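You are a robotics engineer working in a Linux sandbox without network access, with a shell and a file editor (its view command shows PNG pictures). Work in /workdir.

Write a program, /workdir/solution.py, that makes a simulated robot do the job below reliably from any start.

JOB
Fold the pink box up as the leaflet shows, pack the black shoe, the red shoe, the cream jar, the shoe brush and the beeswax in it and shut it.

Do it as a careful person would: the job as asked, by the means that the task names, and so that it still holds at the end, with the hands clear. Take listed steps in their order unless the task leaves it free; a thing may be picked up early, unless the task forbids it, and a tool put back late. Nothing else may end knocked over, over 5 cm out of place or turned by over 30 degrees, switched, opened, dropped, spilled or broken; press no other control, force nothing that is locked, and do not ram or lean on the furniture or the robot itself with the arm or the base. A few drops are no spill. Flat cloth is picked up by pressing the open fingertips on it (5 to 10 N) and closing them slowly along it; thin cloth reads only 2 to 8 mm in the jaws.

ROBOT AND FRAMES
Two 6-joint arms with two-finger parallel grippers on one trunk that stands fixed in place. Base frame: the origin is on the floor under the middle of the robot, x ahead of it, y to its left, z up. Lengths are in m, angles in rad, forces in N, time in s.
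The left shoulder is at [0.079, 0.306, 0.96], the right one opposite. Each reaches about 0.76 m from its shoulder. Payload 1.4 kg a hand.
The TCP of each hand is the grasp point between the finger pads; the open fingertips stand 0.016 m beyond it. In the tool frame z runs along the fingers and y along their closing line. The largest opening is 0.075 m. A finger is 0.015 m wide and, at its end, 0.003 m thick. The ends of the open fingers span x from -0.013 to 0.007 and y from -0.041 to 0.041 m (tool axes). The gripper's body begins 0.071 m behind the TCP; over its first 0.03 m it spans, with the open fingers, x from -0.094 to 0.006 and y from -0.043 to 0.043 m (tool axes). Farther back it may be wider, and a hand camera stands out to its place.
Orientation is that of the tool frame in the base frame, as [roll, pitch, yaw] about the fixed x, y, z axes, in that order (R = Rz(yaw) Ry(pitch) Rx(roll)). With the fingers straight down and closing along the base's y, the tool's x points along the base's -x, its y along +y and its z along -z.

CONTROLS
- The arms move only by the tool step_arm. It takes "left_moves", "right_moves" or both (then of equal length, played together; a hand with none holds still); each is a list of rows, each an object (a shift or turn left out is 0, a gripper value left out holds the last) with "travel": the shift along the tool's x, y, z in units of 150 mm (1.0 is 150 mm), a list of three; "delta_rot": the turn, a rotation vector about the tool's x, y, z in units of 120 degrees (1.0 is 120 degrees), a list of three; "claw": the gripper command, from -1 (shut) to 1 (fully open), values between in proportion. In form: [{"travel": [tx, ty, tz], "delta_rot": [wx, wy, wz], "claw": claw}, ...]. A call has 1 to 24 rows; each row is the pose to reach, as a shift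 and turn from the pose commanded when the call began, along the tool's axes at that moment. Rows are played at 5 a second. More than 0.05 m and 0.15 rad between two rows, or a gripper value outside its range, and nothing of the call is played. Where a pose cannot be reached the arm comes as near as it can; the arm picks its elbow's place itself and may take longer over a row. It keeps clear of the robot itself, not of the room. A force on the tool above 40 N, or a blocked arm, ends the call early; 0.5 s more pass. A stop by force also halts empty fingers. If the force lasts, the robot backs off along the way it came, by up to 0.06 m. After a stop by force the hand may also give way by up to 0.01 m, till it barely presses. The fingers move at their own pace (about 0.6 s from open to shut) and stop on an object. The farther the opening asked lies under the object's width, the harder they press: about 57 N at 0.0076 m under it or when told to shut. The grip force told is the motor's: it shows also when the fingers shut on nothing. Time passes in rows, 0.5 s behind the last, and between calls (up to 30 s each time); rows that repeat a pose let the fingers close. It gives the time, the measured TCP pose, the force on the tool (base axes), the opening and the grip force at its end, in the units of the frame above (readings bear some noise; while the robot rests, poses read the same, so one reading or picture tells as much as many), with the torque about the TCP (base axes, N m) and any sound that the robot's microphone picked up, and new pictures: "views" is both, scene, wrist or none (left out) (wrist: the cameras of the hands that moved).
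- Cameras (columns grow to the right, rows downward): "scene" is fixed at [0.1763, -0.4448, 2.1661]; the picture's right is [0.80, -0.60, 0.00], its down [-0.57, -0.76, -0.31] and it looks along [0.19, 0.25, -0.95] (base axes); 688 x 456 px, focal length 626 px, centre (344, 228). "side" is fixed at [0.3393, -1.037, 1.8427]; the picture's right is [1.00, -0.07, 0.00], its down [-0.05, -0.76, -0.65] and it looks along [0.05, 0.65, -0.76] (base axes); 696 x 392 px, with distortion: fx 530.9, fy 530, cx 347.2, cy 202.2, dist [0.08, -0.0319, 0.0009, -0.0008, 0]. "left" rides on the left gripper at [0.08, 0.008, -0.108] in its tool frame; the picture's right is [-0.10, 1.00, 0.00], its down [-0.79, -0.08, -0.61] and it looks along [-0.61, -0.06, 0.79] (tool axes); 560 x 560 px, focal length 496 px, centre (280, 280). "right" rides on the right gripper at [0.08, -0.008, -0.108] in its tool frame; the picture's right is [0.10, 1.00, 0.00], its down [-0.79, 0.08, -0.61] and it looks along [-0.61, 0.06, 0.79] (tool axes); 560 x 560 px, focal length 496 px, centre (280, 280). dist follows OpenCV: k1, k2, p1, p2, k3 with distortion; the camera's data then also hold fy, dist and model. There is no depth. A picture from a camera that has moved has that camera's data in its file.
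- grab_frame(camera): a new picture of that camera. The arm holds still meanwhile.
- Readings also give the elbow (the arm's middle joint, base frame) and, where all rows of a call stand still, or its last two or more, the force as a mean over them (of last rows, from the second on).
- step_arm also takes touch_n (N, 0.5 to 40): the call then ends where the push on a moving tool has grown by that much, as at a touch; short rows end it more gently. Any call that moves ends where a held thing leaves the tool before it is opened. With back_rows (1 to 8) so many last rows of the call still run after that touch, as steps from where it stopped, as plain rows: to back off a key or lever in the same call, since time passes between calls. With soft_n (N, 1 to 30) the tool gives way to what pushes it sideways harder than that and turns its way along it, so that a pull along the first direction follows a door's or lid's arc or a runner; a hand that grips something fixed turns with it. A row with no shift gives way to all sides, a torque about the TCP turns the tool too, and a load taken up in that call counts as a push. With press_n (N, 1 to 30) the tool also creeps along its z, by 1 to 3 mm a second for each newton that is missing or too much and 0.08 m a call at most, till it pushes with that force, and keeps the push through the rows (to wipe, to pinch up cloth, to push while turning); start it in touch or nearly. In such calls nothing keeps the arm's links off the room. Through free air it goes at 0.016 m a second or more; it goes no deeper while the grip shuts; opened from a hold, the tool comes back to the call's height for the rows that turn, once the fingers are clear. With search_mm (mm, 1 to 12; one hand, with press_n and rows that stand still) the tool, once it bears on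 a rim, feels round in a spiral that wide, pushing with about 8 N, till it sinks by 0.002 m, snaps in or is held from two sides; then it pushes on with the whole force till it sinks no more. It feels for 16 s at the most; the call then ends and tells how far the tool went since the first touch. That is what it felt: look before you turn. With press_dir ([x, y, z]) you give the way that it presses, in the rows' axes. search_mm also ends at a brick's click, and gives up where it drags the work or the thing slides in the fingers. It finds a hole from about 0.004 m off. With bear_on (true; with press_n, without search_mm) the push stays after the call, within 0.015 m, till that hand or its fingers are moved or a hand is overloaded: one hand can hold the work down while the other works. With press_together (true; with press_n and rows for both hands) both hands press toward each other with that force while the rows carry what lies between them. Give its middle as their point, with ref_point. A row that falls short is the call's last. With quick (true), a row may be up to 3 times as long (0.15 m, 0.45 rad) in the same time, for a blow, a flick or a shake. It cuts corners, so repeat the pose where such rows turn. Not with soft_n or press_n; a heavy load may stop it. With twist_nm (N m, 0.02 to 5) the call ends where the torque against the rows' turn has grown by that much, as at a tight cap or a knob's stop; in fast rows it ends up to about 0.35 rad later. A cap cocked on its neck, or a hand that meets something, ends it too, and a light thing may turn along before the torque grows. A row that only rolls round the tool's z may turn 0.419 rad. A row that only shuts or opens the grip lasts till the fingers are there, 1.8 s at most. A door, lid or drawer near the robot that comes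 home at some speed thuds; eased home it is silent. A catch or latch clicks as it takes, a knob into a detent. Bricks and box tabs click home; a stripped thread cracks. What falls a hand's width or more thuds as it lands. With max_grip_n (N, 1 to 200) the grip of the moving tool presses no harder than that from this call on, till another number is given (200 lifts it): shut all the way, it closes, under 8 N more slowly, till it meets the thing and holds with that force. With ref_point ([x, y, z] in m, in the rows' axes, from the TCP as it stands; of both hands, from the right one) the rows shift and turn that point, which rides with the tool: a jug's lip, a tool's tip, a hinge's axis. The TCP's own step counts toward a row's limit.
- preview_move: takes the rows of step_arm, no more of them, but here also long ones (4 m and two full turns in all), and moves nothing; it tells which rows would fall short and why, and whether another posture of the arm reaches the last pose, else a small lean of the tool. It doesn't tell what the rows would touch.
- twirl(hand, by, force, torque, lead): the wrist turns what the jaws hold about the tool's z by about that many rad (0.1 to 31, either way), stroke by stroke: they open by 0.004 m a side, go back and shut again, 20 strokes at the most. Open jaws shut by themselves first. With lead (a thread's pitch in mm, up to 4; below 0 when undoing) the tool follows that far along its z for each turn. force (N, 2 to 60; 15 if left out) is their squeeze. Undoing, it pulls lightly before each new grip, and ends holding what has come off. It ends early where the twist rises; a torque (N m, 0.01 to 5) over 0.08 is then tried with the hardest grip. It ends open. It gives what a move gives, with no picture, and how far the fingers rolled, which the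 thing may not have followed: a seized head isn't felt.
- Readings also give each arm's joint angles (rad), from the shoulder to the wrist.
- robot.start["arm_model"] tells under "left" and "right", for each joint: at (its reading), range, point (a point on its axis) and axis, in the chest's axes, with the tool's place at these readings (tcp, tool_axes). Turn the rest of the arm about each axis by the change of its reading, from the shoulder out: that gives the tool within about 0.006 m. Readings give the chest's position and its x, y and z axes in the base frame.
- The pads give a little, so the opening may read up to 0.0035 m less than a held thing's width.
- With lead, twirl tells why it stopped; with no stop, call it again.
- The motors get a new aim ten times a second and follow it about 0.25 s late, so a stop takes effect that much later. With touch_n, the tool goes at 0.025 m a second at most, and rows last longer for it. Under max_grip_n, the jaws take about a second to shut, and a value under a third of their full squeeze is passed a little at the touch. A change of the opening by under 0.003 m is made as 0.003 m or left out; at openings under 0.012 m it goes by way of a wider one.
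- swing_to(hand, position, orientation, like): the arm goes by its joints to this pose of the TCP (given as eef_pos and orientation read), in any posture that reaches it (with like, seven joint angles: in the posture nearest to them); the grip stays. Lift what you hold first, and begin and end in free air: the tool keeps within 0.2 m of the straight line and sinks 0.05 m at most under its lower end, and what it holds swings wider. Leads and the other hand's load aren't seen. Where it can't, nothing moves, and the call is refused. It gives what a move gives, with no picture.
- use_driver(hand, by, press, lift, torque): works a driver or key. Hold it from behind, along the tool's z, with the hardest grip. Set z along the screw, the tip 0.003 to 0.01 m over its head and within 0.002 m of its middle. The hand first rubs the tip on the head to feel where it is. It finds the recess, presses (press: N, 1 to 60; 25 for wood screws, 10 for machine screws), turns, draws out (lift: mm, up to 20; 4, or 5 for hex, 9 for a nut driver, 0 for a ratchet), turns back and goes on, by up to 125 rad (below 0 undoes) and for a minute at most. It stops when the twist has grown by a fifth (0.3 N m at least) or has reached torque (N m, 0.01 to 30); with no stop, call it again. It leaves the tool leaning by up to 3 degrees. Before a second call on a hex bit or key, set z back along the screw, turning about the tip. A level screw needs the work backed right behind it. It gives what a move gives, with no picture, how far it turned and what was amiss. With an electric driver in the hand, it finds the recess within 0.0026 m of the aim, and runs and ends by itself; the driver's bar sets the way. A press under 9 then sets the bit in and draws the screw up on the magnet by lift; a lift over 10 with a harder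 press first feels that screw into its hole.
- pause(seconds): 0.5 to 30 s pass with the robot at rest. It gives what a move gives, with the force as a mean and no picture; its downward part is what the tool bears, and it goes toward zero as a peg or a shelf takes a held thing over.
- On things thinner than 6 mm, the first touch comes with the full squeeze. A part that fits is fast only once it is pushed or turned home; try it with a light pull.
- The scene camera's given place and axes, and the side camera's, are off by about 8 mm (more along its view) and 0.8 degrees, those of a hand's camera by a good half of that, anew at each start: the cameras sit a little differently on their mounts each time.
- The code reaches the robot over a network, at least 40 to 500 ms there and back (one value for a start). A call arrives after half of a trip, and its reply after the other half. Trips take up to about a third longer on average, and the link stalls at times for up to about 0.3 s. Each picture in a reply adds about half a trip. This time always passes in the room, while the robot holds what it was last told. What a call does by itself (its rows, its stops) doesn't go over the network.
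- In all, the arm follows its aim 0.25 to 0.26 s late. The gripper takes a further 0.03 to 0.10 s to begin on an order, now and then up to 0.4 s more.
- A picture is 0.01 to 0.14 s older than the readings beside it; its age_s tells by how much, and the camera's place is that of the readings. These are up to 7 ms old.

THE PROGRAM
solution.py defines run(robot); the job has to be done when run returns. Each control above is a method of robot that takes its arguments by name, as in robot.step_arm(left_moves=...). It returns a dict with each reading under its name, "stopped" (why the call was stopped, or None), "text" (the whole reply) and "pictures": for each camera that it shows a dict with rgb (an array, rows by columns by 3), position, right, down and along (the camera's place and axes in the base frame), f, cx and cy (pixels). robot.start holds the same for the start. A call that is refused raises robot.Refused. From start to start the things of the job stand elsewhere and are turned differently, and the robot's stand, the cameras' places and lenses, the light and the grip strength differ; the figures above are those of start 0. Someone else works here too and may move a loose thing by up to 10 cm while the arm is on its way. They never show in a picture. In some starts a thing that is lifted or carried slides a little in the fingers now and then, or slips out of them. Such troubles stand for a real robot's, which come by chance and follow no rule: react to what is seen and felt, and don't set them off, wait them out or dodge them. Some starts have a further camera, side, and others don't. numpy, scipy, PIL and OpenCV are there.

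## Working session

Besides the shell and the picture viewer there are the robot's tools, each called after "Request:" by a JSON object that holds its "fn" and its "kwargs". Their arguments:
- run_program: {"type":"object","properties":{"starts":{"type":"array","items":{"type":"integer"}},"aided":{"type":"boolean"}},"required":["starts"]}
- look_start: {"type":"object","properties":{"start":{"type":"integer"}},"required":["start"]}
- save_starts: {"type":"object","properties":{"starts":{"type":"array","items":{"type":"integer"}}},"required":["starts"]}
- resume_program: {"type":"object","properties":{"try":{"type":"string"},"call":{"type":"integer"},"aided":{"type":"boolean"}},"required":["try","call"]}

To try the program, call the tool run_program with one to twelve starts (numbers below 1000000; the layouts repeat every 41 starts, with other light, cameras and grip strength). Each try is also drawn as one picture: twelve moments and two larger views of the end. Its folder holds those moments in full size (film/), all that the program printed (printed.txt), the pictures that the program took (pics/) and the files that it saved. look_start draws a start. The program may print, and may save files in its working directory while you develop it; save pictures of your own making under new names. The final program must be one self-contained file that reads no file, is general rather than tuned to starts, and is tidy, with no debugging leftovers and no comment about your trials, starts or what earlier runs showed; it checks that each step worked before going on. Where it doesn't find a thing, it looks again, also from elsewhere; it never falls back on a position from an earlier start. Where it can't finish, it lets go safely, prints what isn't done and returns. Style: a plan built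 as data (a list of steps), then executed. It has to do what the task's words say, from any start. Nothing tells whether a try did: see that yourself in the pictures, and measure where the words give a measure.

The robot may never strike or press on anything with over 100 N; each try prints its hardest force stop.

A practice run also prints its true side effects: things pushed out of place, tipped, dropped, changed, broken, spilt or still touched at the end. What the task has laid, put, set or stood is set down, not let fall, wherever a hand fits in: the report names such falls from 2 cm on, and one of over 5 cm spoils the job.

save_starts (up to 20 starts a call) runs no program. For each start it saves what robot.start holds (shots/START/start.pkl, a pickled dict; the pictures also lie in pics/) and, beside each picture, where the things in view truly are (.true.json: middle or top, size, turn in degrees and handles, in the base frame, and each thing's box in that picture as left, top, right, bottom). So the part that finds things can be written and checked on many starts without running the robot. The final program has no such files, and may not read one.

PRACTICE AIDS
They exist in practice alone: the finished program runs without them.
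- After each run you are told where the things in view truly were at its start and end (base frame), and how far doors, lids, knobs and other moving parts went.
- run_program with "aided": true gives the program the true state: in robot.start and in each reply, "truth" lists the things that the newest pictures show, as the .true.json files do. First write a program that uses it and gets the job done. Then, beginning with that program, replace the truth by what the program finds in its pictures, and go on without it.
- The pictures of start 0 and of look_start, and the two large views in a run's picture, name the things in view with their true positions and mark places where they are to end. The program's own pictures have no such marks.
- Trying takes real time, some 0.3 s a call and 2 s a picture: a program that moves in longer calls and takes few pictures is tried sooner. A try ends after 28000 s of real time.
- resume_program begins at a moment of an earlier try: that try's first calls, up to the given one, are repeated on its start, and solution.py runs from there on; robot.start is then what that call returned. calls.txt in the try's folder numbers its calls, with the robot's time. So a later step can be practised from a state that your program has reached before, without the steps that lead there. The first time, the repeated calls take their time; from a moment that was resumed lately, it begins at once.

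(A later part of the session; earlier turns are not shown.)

View /workdir/v/a.png

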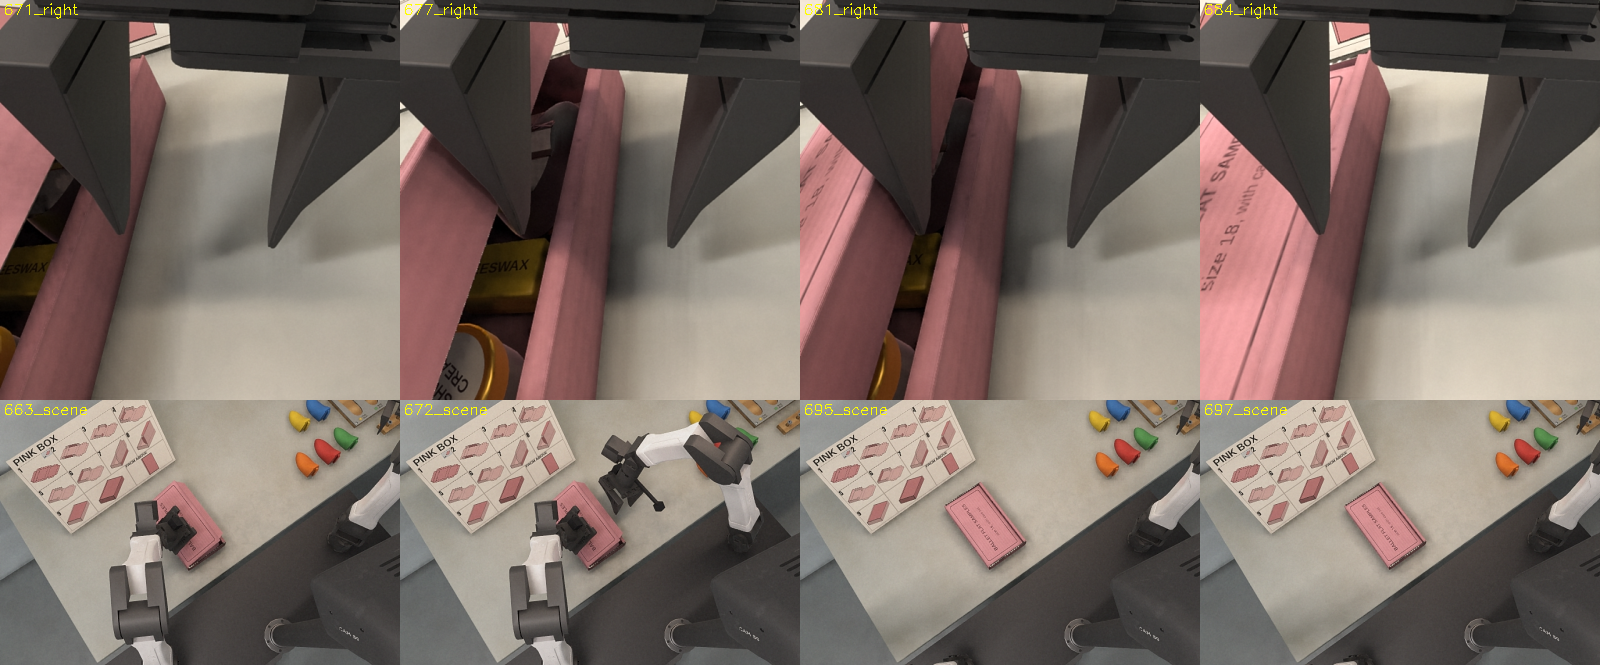

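View /workdir/runs/094_start18/film.png

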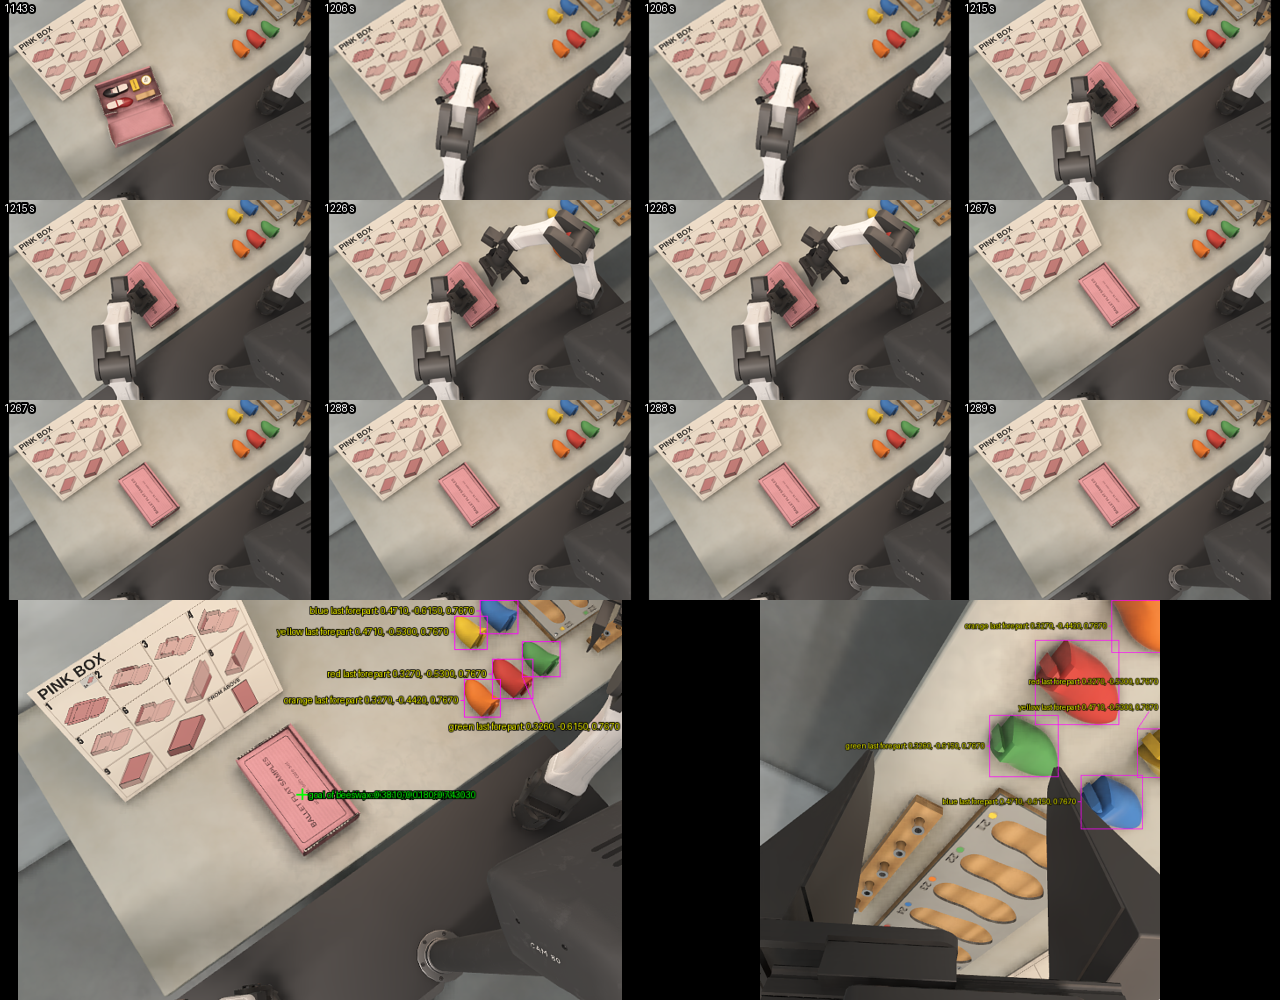

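```bash
cd /workdir
python3 - <<'EOF'
import cv2,numpy as np
I=[]
for n in range(0,12):
    i=cv2.imread(f'shots/{n}/pics/000_scene.png'); i=cv2.resize(i,(560,int(560*i.shape[0]/i.shape[1])),interpolation=cv2.INTER_AREA); i=np.pad(i,((0,max(0,420-i.shape[0])),(0,0),(0,0)))[:420].copy(); cv2.putText(i,str(n),(3,20),0,0.7,(0,255,255),2); I.append(i)
cv2.imwrite('v/a.png',np.vstack([np.hstack(I[k:k+3]) for k in range(0,12,3)]))
import json
for n in range(0,60,6):
    j=json.load(open(f'shots/{n}/pics/000_scene.json')); print(n,{k:(np.round(v,2).tolist() if not isinstance(v,str) else v) for k,v in j.items()}, cv2.imread(f'shots/{n}/pics/000_scene.png').shape)
EOF
```

```text
0 {'position': [0.18, -0.44, 2.17], 'right': [0.8, -0.6, 0.0], 'down': [-0.57, -0.76, -0.31], 'along': [0.19, 0.25, -0.95], 'f': 626.4, 'cx': 344.0, 'cy': 228.0, 'age_s': 0.1} (456, 688, 3)
6 {'position': [0.14, 0.07, 1.73], 'right': [-0.48, -0.88, 0.0], 'down': [-0.79, 0.43, -0.44], 'along': [0.38, -0.21, -0.9], 'f': 529.5, 'cx': 344.0, 'cy': 228.0, 'age_s': 0.1} (456, 688, 3)
12 {'position': [0.1, 0.05, 1.85], 'right': [-0.21, -0.98, 0.0], 'down': [-0.94, 0.2, -0.29], 'along': [0.28, -0.06, -0.96], 'f': 626.4, 'cx': 344.0, 'cy': 228.0, 'age_s': 0.08} (456, 688, 3)
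18 {'position': [0.08, 0.19, 1.86], 'right': [-0.58, -0.82, 0.0], 'down': [-0.78, 0.55, -0.29], 'along': [0.23, -0.17, -0.96], 'f': 626.4, 'cx': 344.0, 'cy': 228.0, 'age_s': 0.1} (456, 688, 3)
24 {'position': [0.26, -0.29, 1.77], 'right': [0.49, -0.87, 0.0], 'down': [-0.84, -0.47, -0.28], 'along': [0.24, 0.14, -0.96], 'f': 513.0, 'cx': 344.0, 'cy': 228.0, 'age_s': 0.04} (456, 688, 3)
30 {'position': [0.07, -0.07, 2.15], 'right': [-0.01, -1.0, 0.0], 'down': [-0.97, 0.0, -0.25], 'along': [0.25, -0.0, -0.97], 'f': 626.4, 'cx': 344.0, 'cy': 228.0, 'age_s': 0.08} (456, 688, 3)
36 {'position': [0.14, -0.17, 1.84], 'right': [0.48, -0.88, 0.0], 'down': [-0.84, -0.45, -0.3], 'along': [0.27, 0.14, -0.95], 'f': 589.5, 'cx': 344.0, 'cy': 228.0, 'age_s': 0.05} (456, 688, 3)
42 {'position': [0.17, -0.06, 1.84], 'right': [-0.41, -0.91, 0.0], 'down': [-0.9, 0.41, -0.18], 'along': [0.16, -0.07, -0.98], 'f': 558.2, 'cx': 344.0, 'cy': 228.0, 'age_s': 0.07} (456, 688, 3)
48 {'position': [0.1, 0.06, 2.12], 'right': [-0.56, -0.83, 0.0], 'down': [-0.79, 0.53, -0.31], 'along': [0.26, -0.17, -0.95], 'f': 626.4, 'cx': 344.0, 'cy': 228.0, 'age_s': 0.07} (456, 688, 3)
54 {'position': [0.17, 0.04, 1.77], 'right': [-0.66, -0.75, 0.0], 'down': [-0.72, 0.64, -0.26], 'along': [0.2, -0.17, -0.97], 'f': 555.4, 'cx': 344.0, 'cy': 228.0, 'age_s': 0.03} (456, 688, 3)
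```

View /workdir/v/a.png

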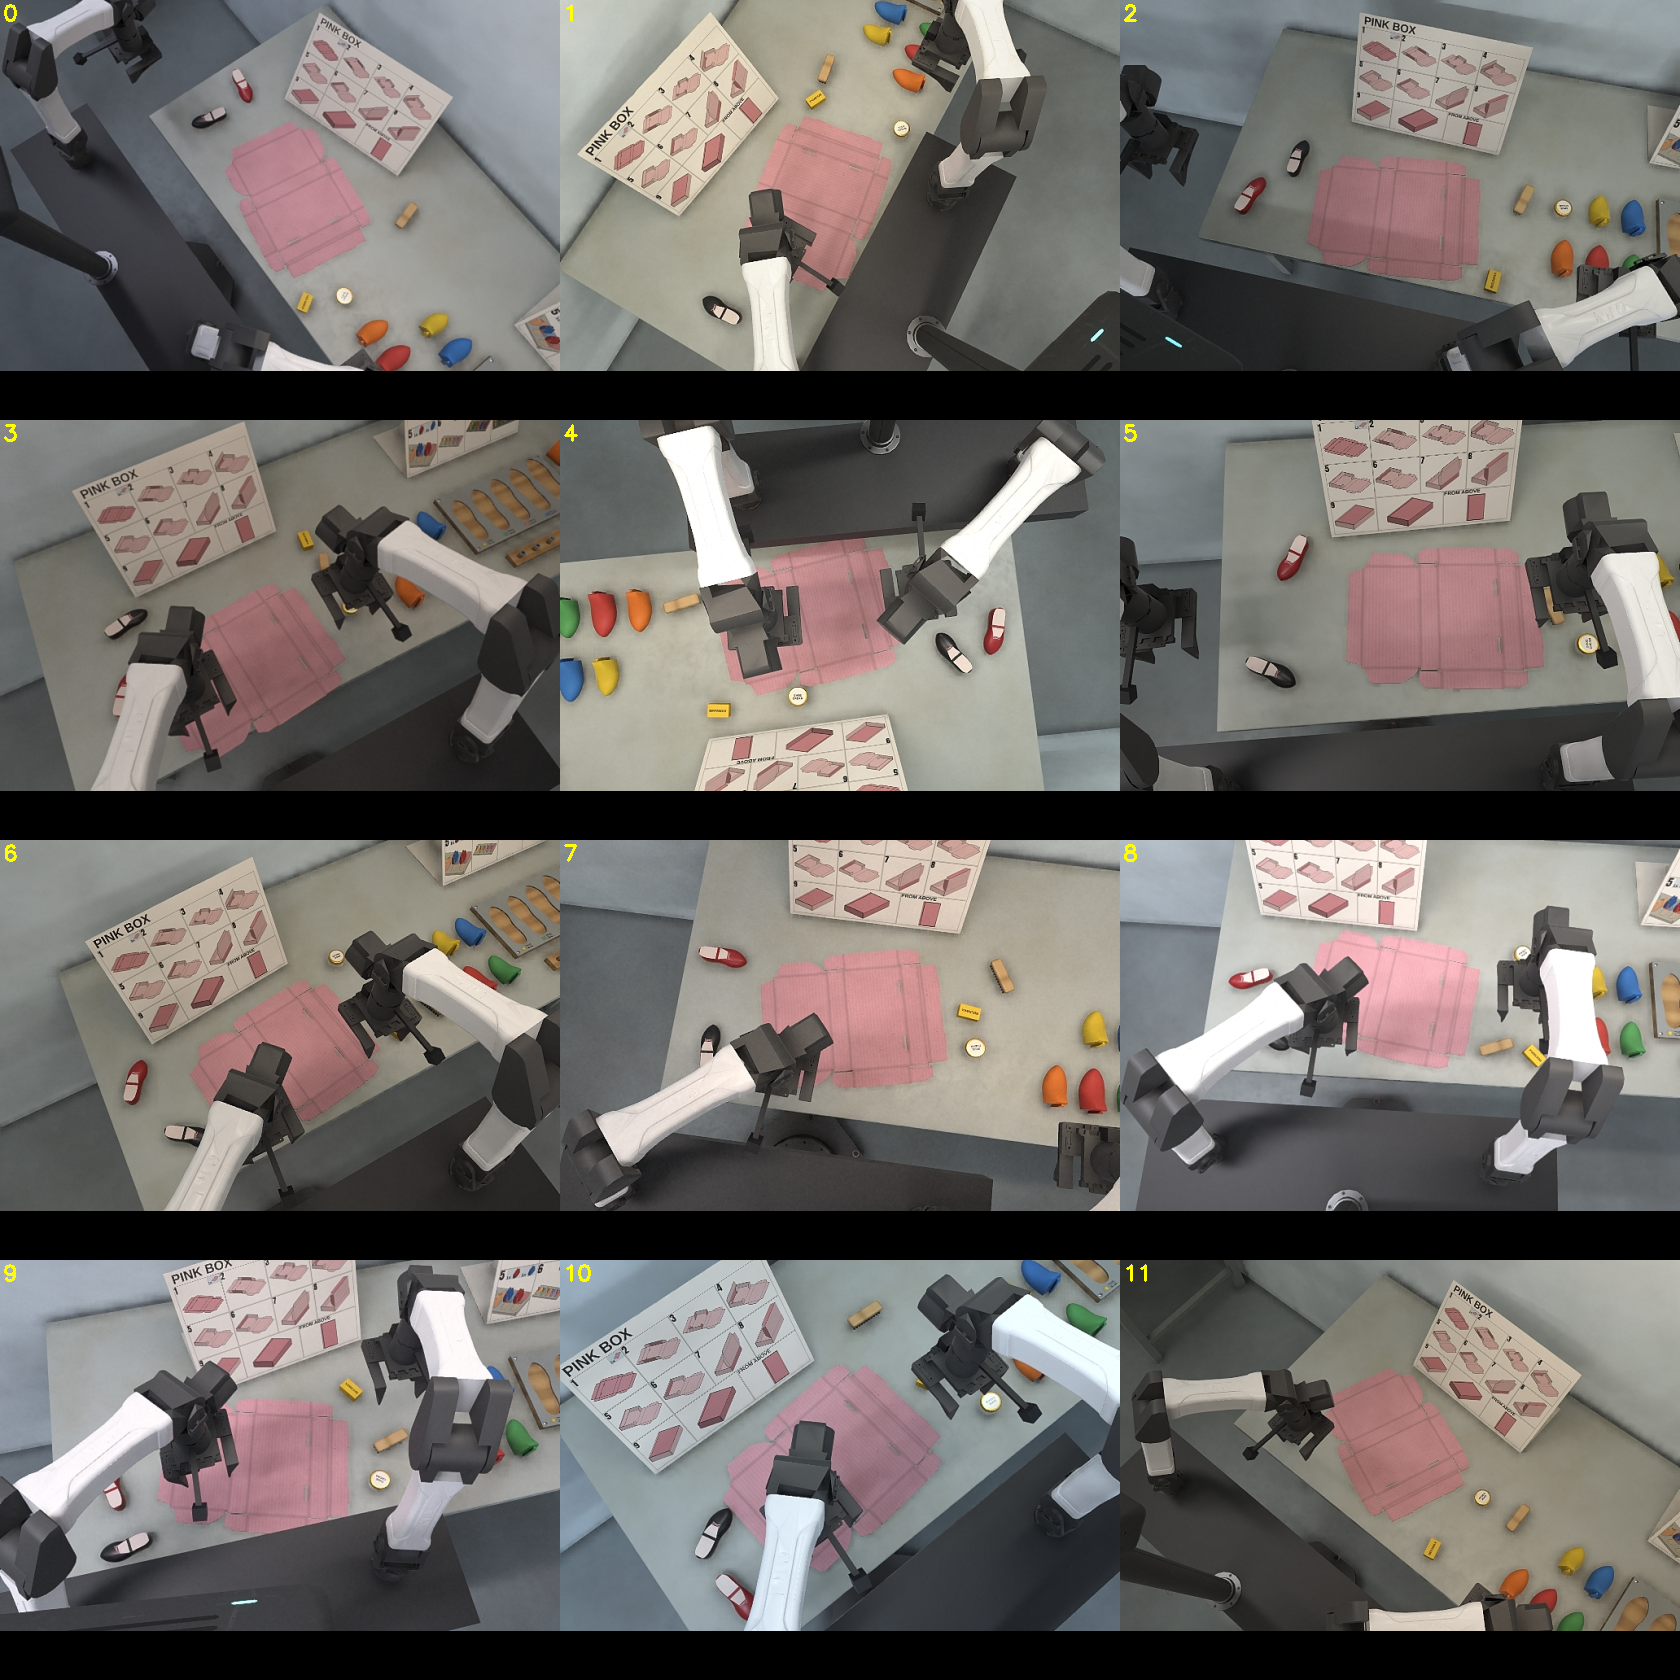

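```bash
cd /workdir && python3 - <<'EOF'
import json,pickle,glob,cv2,numpy as np
j=json.load(open('shots/2/pics/000_scene.true.json'))
for t in j['things']:
    if 'pink box ' not in t['name']: print(t)
I=[]
for d in ('21','32','11','13'):
    fs=sorted(glob.glob(f'runs/087_start{d}/view_*.pkl')); print(d,[ (f[-7:-4],pickle.load(open(f,'rb'))['camera'][0]) for f in fs])
    for f in fs:
        v=pickle.load(open(f,'rb'))
        if v['call']>35 and v['camera']!='scene': I.append(cv2.resize(v['rgb'][::-1,::-1,::-1],(330,330),interpolation=cv2.INTER_AREA))
I=I[:20]; I+= [I[0]*0]*(-len(I)%5)
cv2.imwrite('v/a.png',np.vstack([np.hstack(I[k:k+5]) for k in range(0,len(I),5)]))
EOF
```

```text
{'name': 'pink box', 'centre': [0.415, -0.175, 0.741], 'size': [0.243, 0.138, 0.003], 'yaw': 7.0, 'tilt': 0, 'foot_top_z': [0.74, 0.743], 'box': [327, 209, 402, 325]}
{'name': 'black shoe', 'centre': [0.505, 0.173, 0.755], 'size': [0.045, 0.112, 0.03], 'yaw': -90.0, 'tilt': 0, 'foot_top_z': [0.74, 0.77], 'box': [205, 172, 233, 218]}
{'name': 'red shoe', 'centre': [0.376, 0.261, 0.755], 'size': [0.045, 0.112, 0.03], 'yaw': -102.0, 'tilt': 0, 'foot_top_z': [0.74, 0.77], 'box': [141, 218, 180, 264]}
{'name': 'cream jar', 'centre': [0.502, -0.533, 0.755], 'size': [0.044, 0.044, 0.03], 'yaw': 102.0, 'tilt': 0, 'foot_top_z': [0.74, 0.77], 'box': [531, 245, 556, 269]}
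{'name': 'shoe brush', 'centre': [0.508, -0.435, 0.753], 'size': [0.026, 0.085, 0.026], 'yaw': -108.0, 'tilt': 0, 'foot_top_z': [0.74, 0.766], 'box': [483, 226, 510, 264]}
{'name': 'beeswax', 'centre': [0.283, -0.383, 0.751], 'size': [0.05, 0.03, 0.022], 'yaw': -7.0, 'tilt': 0, 'foot_top_z': [0.74, 0.762], 'box': [446, 331, 469, 361]}
{'name': 'orange last forepart', 'centre': [0.376, -0.545, 0.767], 'size': [0.055, 0.097, 0.055], 'yaw': -90.0, 'tilt': 0, 'foot_top_z': [0.74, 0.795], 'box': [529, 294, 558, 342]}
{'name': 'red last forepart', 'centre': [0.377, -0.63, 0.767], 'size': [0.058, 0.105, 0.055], 'yaw': -90.0, 'tilt': 0, 'foot_top_z': [0.74, 0.795], 'box': [571, 301, 601, 330]}
{'name': 'green last forepart', 'centre': [0.376, -0.715, 0.767], 'size': [0.053, 0.093, 0.055], 'yaw': -90.0, 'tilt': 0, 'foot_top_z': [0.74, 0.795], 'box': [616, 312, 640, 330]}
{'name': 'yellow last forepart', 'centre': [0.521, -0.63, 0.767], 'size': [0.052, 0.089, 0.055], 'yaw': -90.0, 'tilt': 0, 'foot_top_z': [0.74, 0.795], 'box': [575, 240, 603, 280]}
21 [('003', 's'), ('005', 'l'), ('007', 'l'), ('009', 'l'), ('011', 'l'), ('013', 'l'), ('015', 'l'), ('017', 'l'), ('020', 'r'), ('022', 'r'), ('024', 'r'), ('026', 'r'), ('028', 'r'), ('030', 'r'), ('032', 'r'), ('034', 's'), ('036', 'l'), ('039', 'r'), ('041', 'r'), ('043', 'r')]
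32 [('003', 's'), ('005', 'l'), ('007', 'l'), ('009', 'l'), ('011', 'l'), ('013', 'l'), ('015', 'l'), ('017', 'l'), ('020', 'r'), ('022', 'r'), ('024', 'r'), ('026', 'r'), ('028', 'r'), ('030', 'r'), ('032', 'r'), ('034', 's'), ('036', 'l'), ('038', 'l'), ('041', 'r'), ('043', 'r'), ('045', 'r')]
11 [('003', 's'), ('005', 'l'), ('007', 'l'), ('009', 'l'), ('011', 'l'), ('013', 'l'), ('015', 'l'), ('017', 'l'), ('020', 'r'), ('022', 'r'), ('024', 'r'), ('026', 'r'), ('028', 'r'), ('030', 'r'), ('032', 'r'), ('034', 's'), ('036', 'l'), ('038', 'l'), ('041', 'r'), ('043', 'r'), ('045', 'r')]
13 [('003', 's'), ('005', 'l'), ('007', 'l'), ('009', 'l'), ('011', 'l'), ('013', 'l'), ('015', 'l'), ('017', 'l'), ('020', 'r'), ('022', 'r'), ('024', 'r'), ('026', 'r'), ('028', 'r'), ('030', 'r'), ('032', 'r'), ('034', 's'), ('036', 'l'), ('038', 'l'), ('041', 'r'), ('043', 'r'), ('045', 'r')]
```

View /workdir/v/a.png

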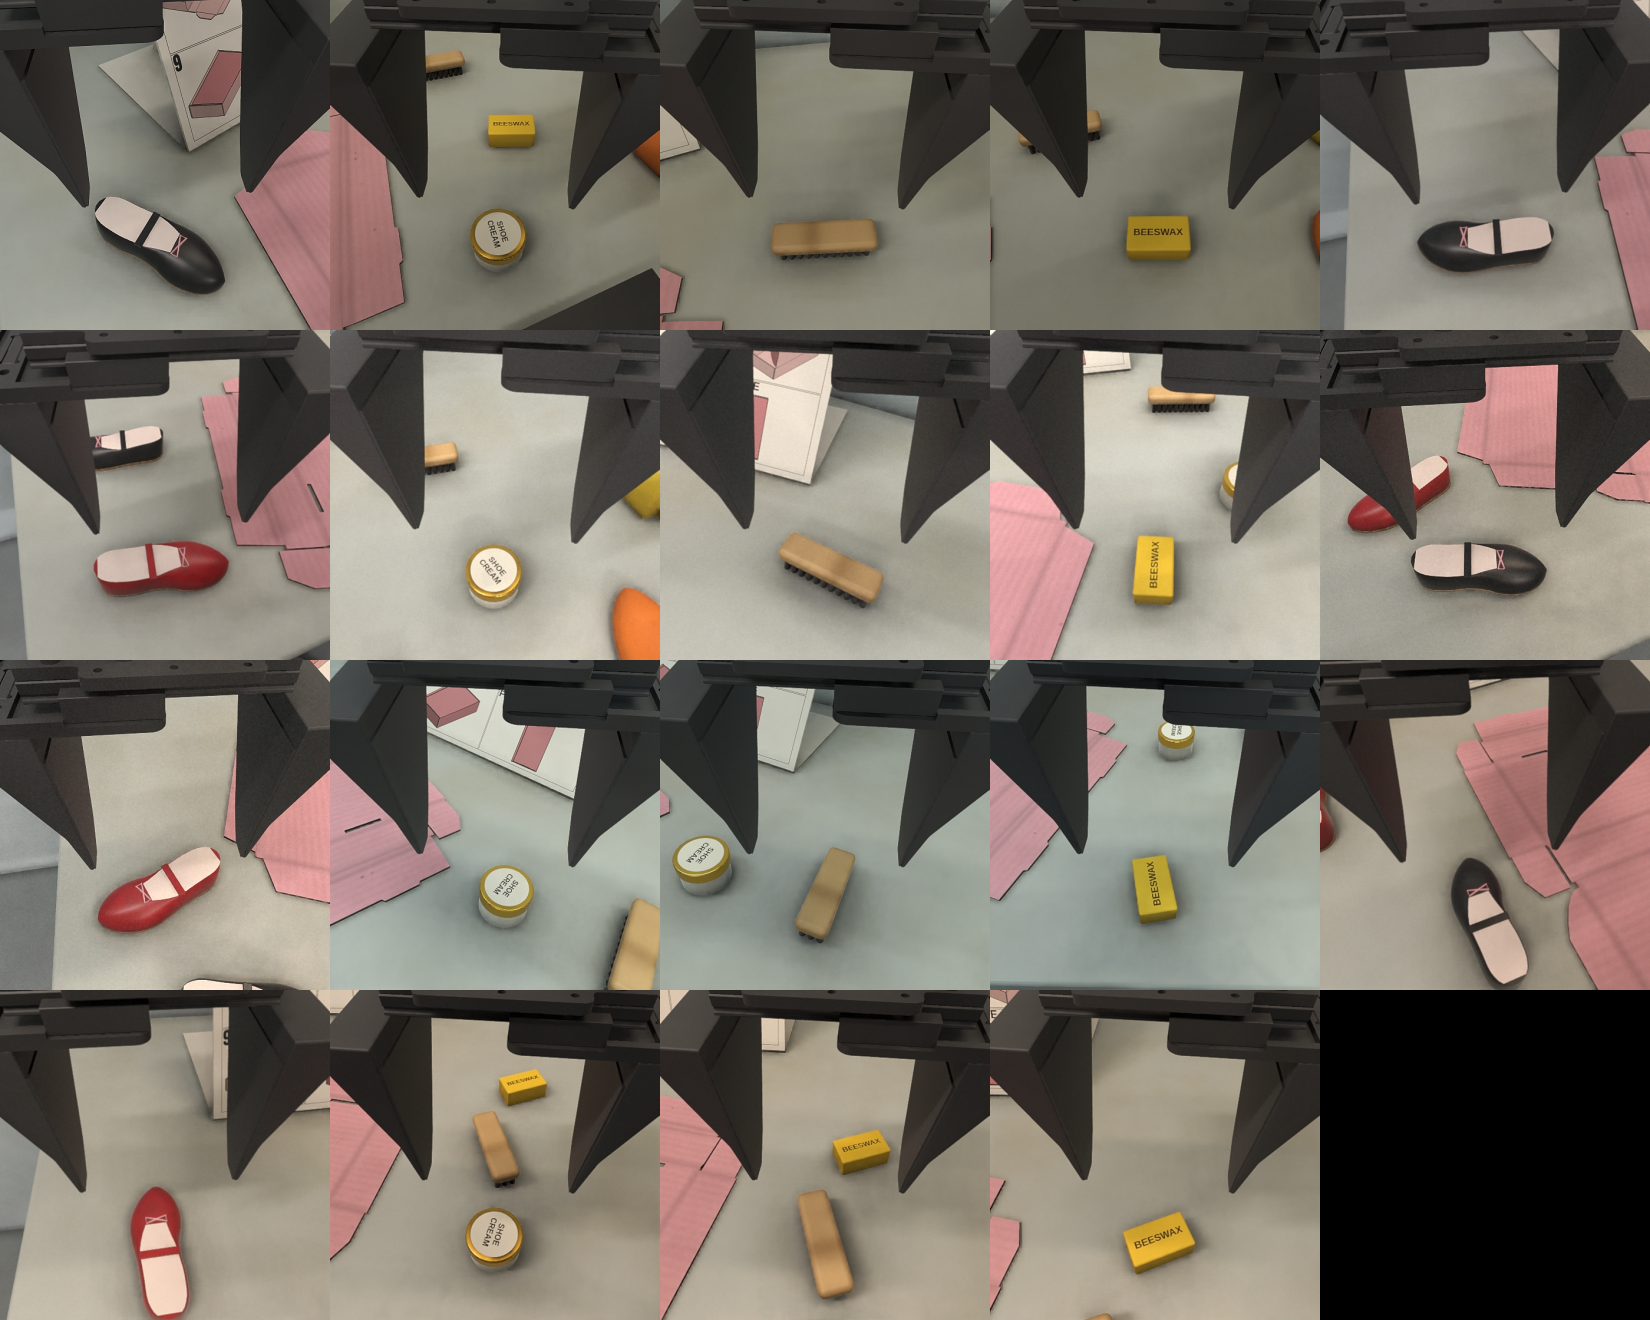

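```bash
cd /workdir && cat > vdev.py <<'EOF'
from dry import *
import json,glob
def start_view(n):
    s=pickle.load(open(f'shots/{n}/start.pkl','rb')); v=View('scene',s['pictures']['scene'])
    T={t['name']:t for t in json.load(open(f'shots/{n}/pics/000_scene.true.json'))['things']}
    return s,v,T
def saved_view(f):
    d=pickle.load(open(f,'rb'))
    v=View(d['camera'],dict(f=d['focal'],cx=d['centre'][0],cy=d['centre'][1],right=(1,0,0),down=(0,1,0),along=(0,0,1),position=(0,0,0),rgb=d['rgb']))
    v.mount,v.joints,v.gap=d['mount'],d['joints'],d['gap']
    W=World(); W.state,W.covariance=d['state'].copy(),d['cov'].copy()
    return v,W,d
def start_world(v,T):
    W=World(); t=T['pink box inside']; W.state[W.BOX]=t['centre'][0]*1000,t['centre'][1]*1000,t['yaw']
    W.covariance[W.BOX,W.BOX]=0.25,0.25,0.1
    st=W.search_box(v,40,4,grain=4); d=st[W.BOX]-W.state[W.BOX]
    st=W.state.copy(); st[W.MOUNT['scene'][:3]]=-v.mount[:3,:3].T@(W.box()[:3,:3]@(0,0,0)+np.r_[d[:2],0])
    return W,W.see_box(v,st,(5,4,3,2,2))
def mont(I,cols,name='v/a.png'):
    I=[np.clip(i,0,255).astype(np.uint8) for i in I]; I=[i if i.ndim==3 else np.dstack([i]*3) for i in I]; I+=[I[0]*0]*(-len(I)%cols)
    cv2.imwrite(name,np.vstack([np.hstack(I[k:k+cols]) for k in range(0,len(I),cols)])[...,::-1])
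EOF
cat > t2.py <<'EOF'
from vdev import *
def top(v,W,pose,z,hx,hy,res):
    g=np.stack(np.meshgrid(np.arange(-hx,hx,res),np.arange(hy,-hy,-res),[z]),-1)[:,:,0]
    px=v.pixels(apply(inverse(W.camera(v))@pose,g)).astype(np.float32)
    return cv2.remap(v.rgb,px[...,0],px[...,1],cv2.INTER_LINEAR)
Ws={}; acc={n:[] for n in list(THINGS)+['orange last forepart','yellow last forepart','red last forepart']}
for n in range(60):
    s,v,T=start_view(n)
    if 'pink box inside' not in T: print(n,'nobox'); continue
    W,sh=start_world(v,T); Ws[n]=(W.state,W.covariance,sh)
    tab=np.median(v.rgb[(abs(v.redness)<0.06)&(abs(v.blueness+0.02)<0.07)&(v.bright>np.percentile(v.bright,50))],0)
    for k in acc:
        if k in T and sh>0.6:
            t=T[k]; acc[k].append(top(v,W,box_at(t['centre'][0]*1000,t['centre'][1]*1000,t['yaw']+(0 if k=='beeswax' else 90)),t['size'][2]*1000-4,75,45,0.5)/tab)
pickle.dump(Ws,open('v/worlds.pkl','wb')); print([ (n,round(w[2],2)) for n,w in Ws.items() if w[2]<0.8])
I=[]
for k,a in acc.items():
    m=np.median(a,0); I+=[m*170]+[x*170 for x in a[:4]]; print(k,len(a),np.round(100*m[90,150]),np.round(100*m[90,220]),np.round(100*m[90,80]),np.round(100*m[50,150]))
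mont(I,5)
EOF
time python3 t2.py
```

```text
Traceback (most recent call last):
  File "/workdir/t2.py", line 10, in <module>
    W,sh=start_world(v,T); Ws[n]=(W.state,W.covariance,sh)
         ~~~~~~~~~~~^^^^^
  File "/workdir/vdev.py", line 14, in start_world
    W=World(); t=T['pink box inside']; W.state[W.BOX]=t['centre'][0]*1000,t['centre'][1]*1000,t['yaw']
                                                      ~^^^^^^^^^^
KeyError: 'centre'

real	0m0.816s
user	0m0.755s
sys	0m0.118s
```

View /workdir/v/a.png

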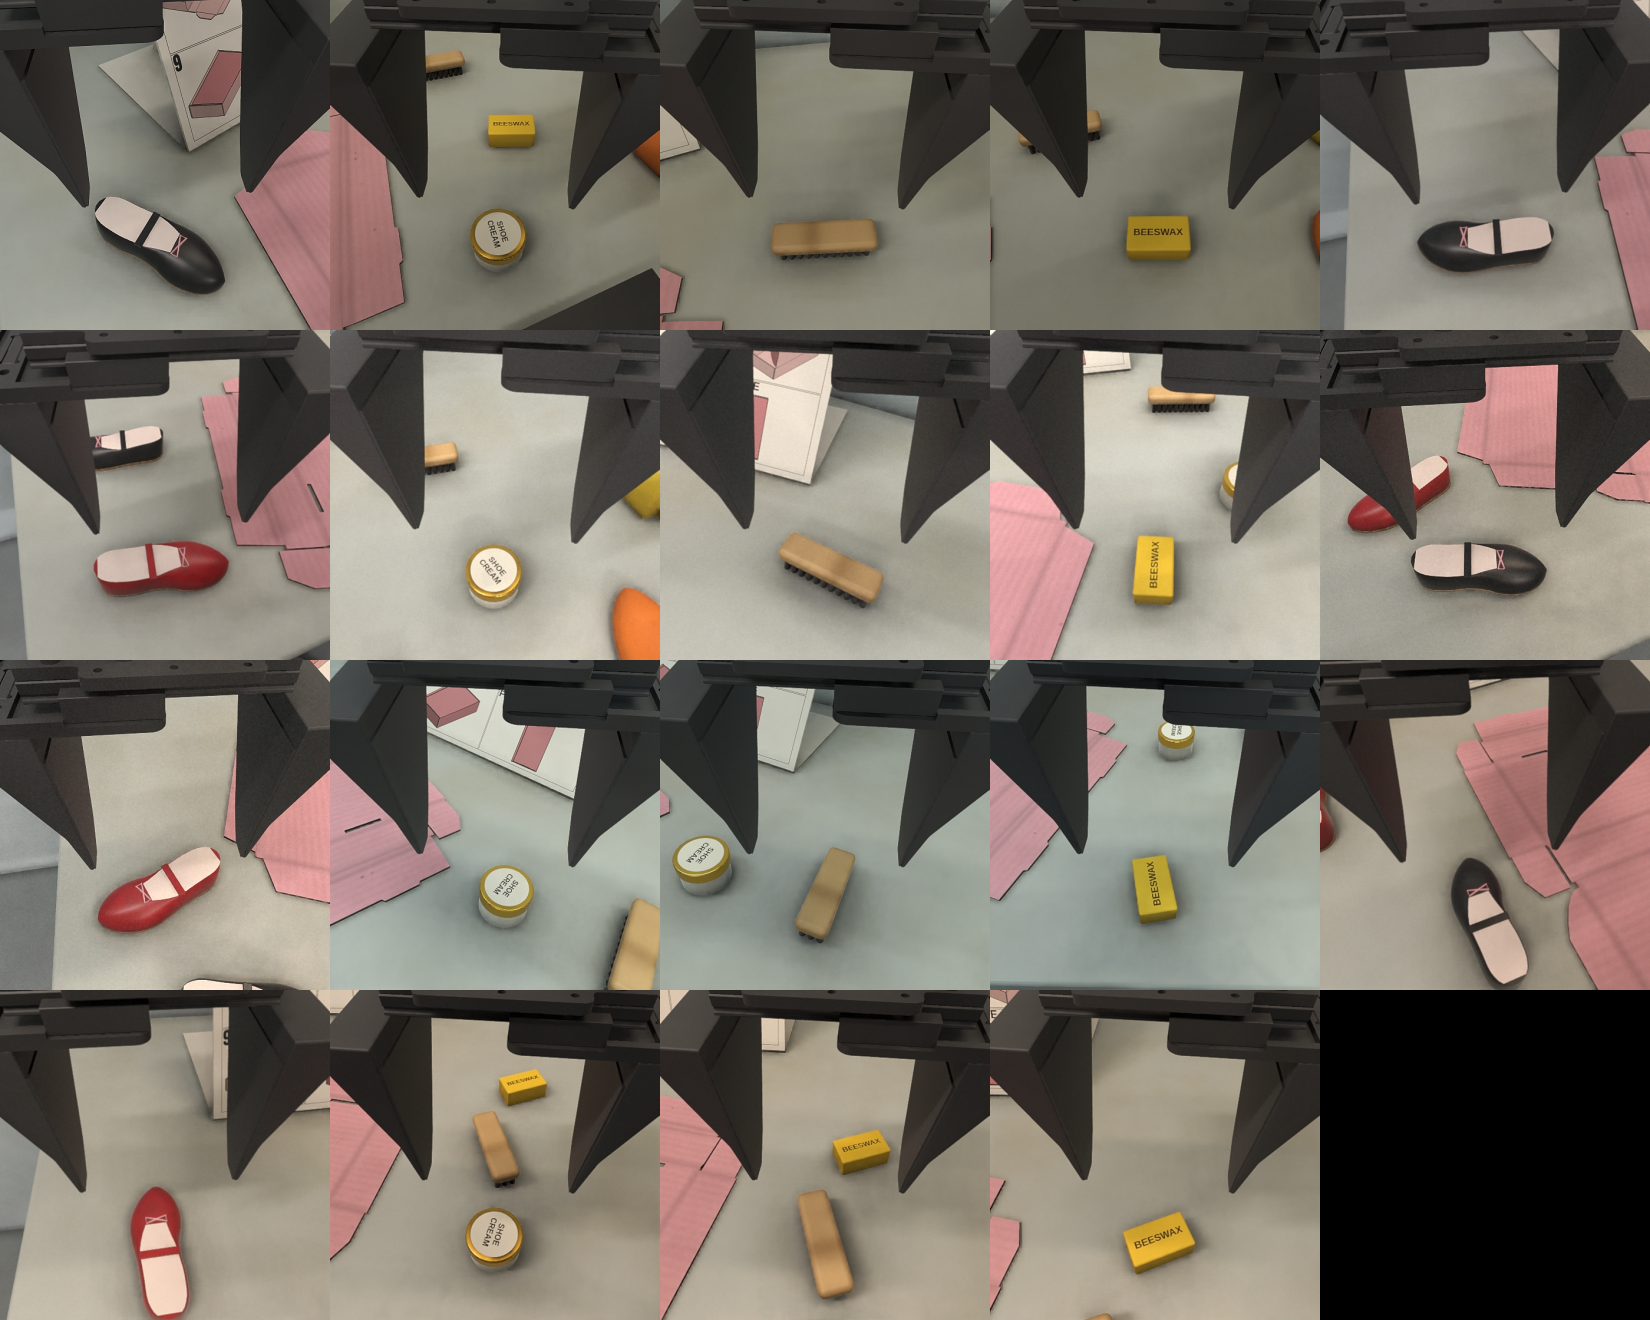

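```bash
cd /workdir && rm v/a.png; sed -i "s/t=T\['pink box inside'\]; W.state\[W.BOX\]=t\['centre'\]\[0\]\*1000,t\['centre'\]\[1\]\*1000/t=T['pink box inside']; W.state[W.BOX]=t['top'][0]*1000,t['top'][1]*1000/" vdev.py && time python3 t2.py
```

```text
[(3, np.float64(0.74)), (4, np.float64(0.79)), (30, np.float64(0.74)), (37, np.float64(0.7)), (50, np.float64(0.78)), (55, np.float64(0.79))]
black shoe 60 [122. 113. 115.] [35. 34. 36.] [123. 114. 115.] [59. 59. 61.]
red shoe 60 [122. 112. 113.] [84. 31. 34.] [124. 114. 116.] [74. 67. 66.]
cream jar 60 [118. 112. 109.] [89. 88. 86.] [94. 93. 89.] [116. 107.  91.]
shoe brush 60 [113.  91.  66.] [116.  95.  70.] [116.  94.  70.] [80. 79. 76.]
beeswax 60 [106.  86.  32.] [90. 89. 85.] [88. 86. 83.] [79. 74. 67.]
orange last forepart 40 [120.  63.  31.] [102.  90.  85.] [121.  65.  32.] [124.  66.  31.]
yellow last forepart 6 [116.  99.  38.] [99. 97. 94.] [116.  97.  33.] [122. 103.  34.]
red last forepart 29 [96. 38. 36.] [94. 74. 73.] [74. 39. 37.] [107.  40.  39.]
real	0m10.798s
user	0m15.993s
sys	0m0.674s
```

View /workdir/v/a.png

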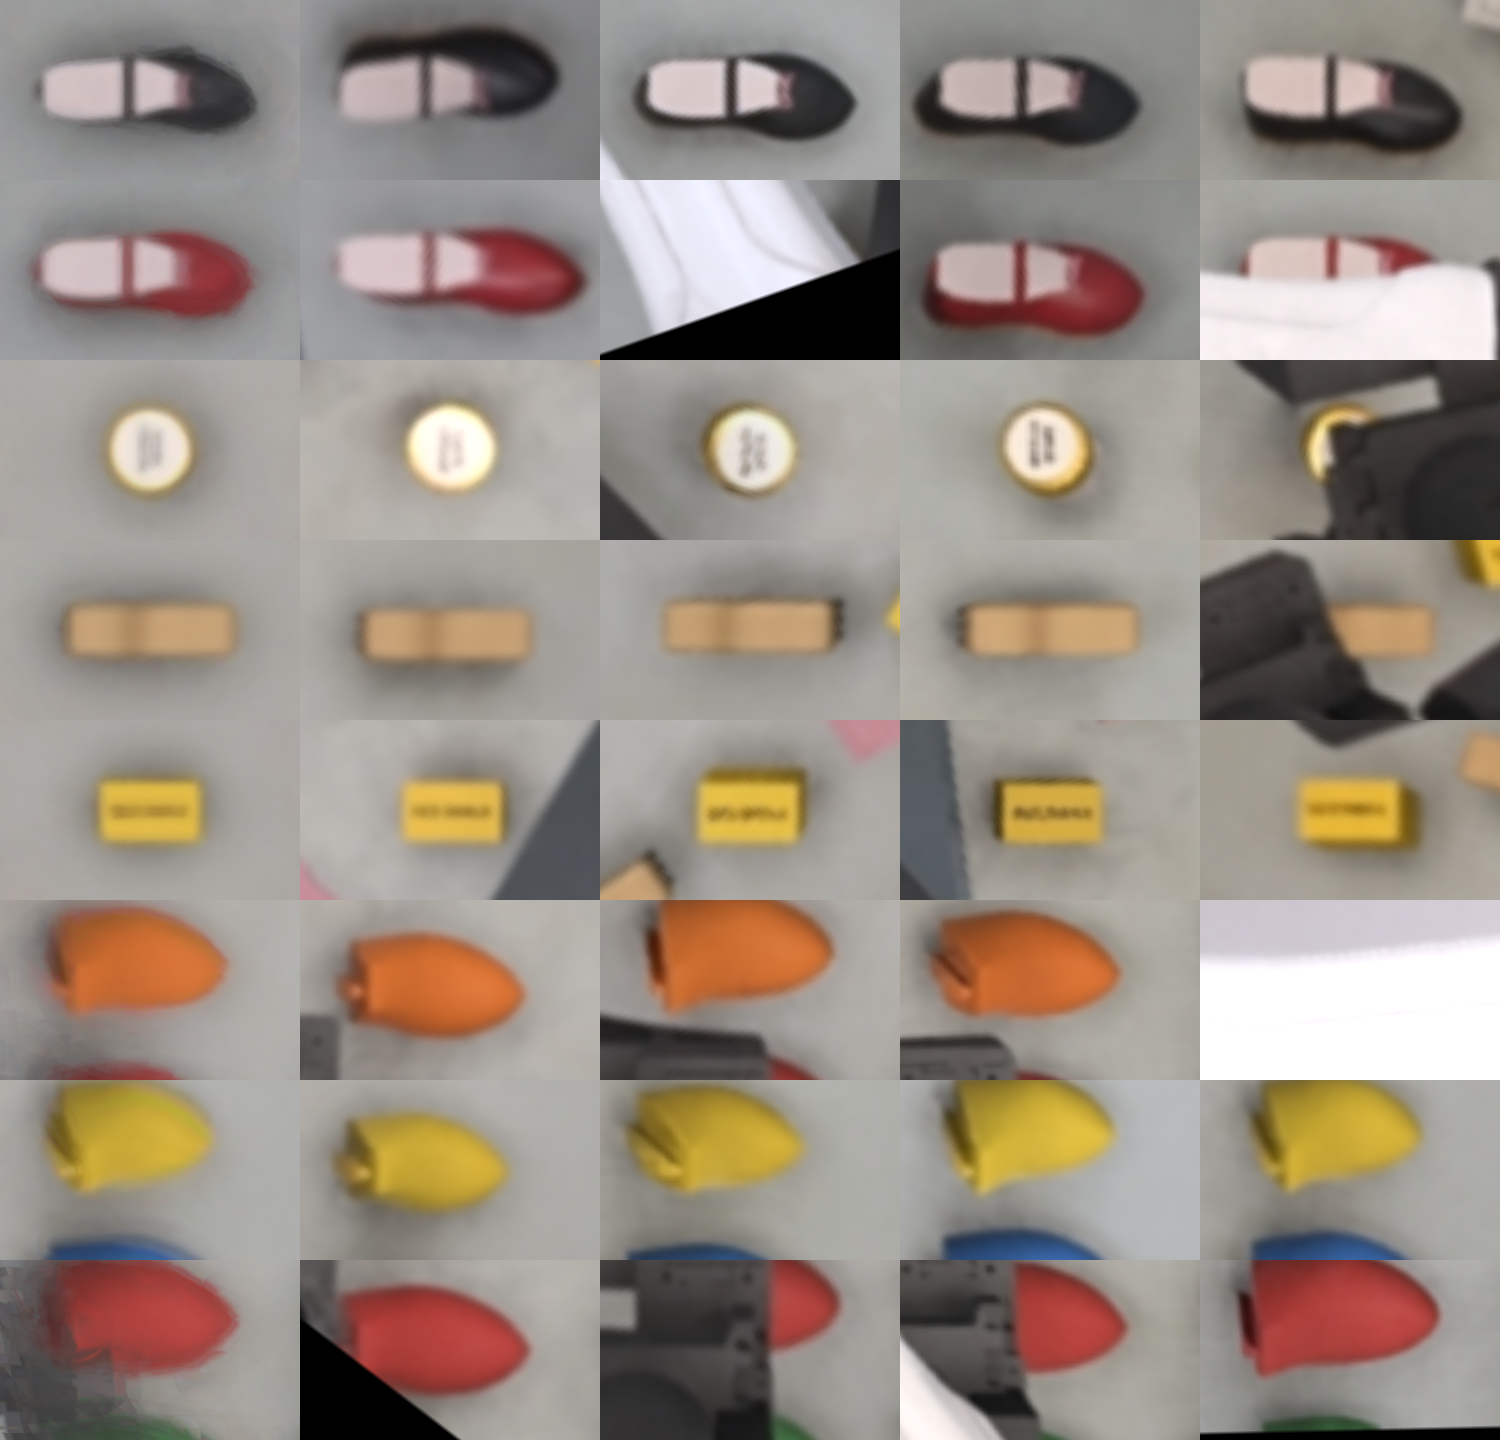

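```bash
cd /workdir && rm v/a.png; cat >> vdev.py <<'EOF'
def cal_view(n,Ws=[None]):
    if Ws[0] is None: Ws[0]=pickle.load(open('v/worlds.pkl','rb'))
    s,v,T=start_view(n); W=World(); W.state,W.covariance=Ws[0][n][0].copy(),Ws[0][n][1].copy(); return s,v,T,W
EOF
cat > t2.py <<'EOF'
from vdev import *
I=[]
for n in (0,2,3,6,13,23):
    s,v,T,W=cal_view(n)
    g=np.stack(np.meshgrid(np.arange(1100,100,-2),np.arange(600,-800,-2),[TABLE],indexing='ij'),-1)[:,:,0]
    px=v.pixels(apply(inverse(W.camera(v)),g)).astype(np.float32)
    m=cv2.remap(v.rgb,px[...,0],px[...,1],cv2.INTER_LINEAR); m[::50,::5]=255; m[::5,::50]=255; I.append(m); print(n,W.camera(v)[:3,3])
mont(I,2)
EOF
python3 t2.py
```

```text
0 [ 179.6 -441.9 2162.8]
2 [  15.8 -204.1 1815.8]
3 [ 149.7   67.  1715.9]
6 [ 136.9   70.4 1742.5]
13 [ 150.9   13.4 1749.9]
23 [ 224.2 -229.6 1846.8]
```

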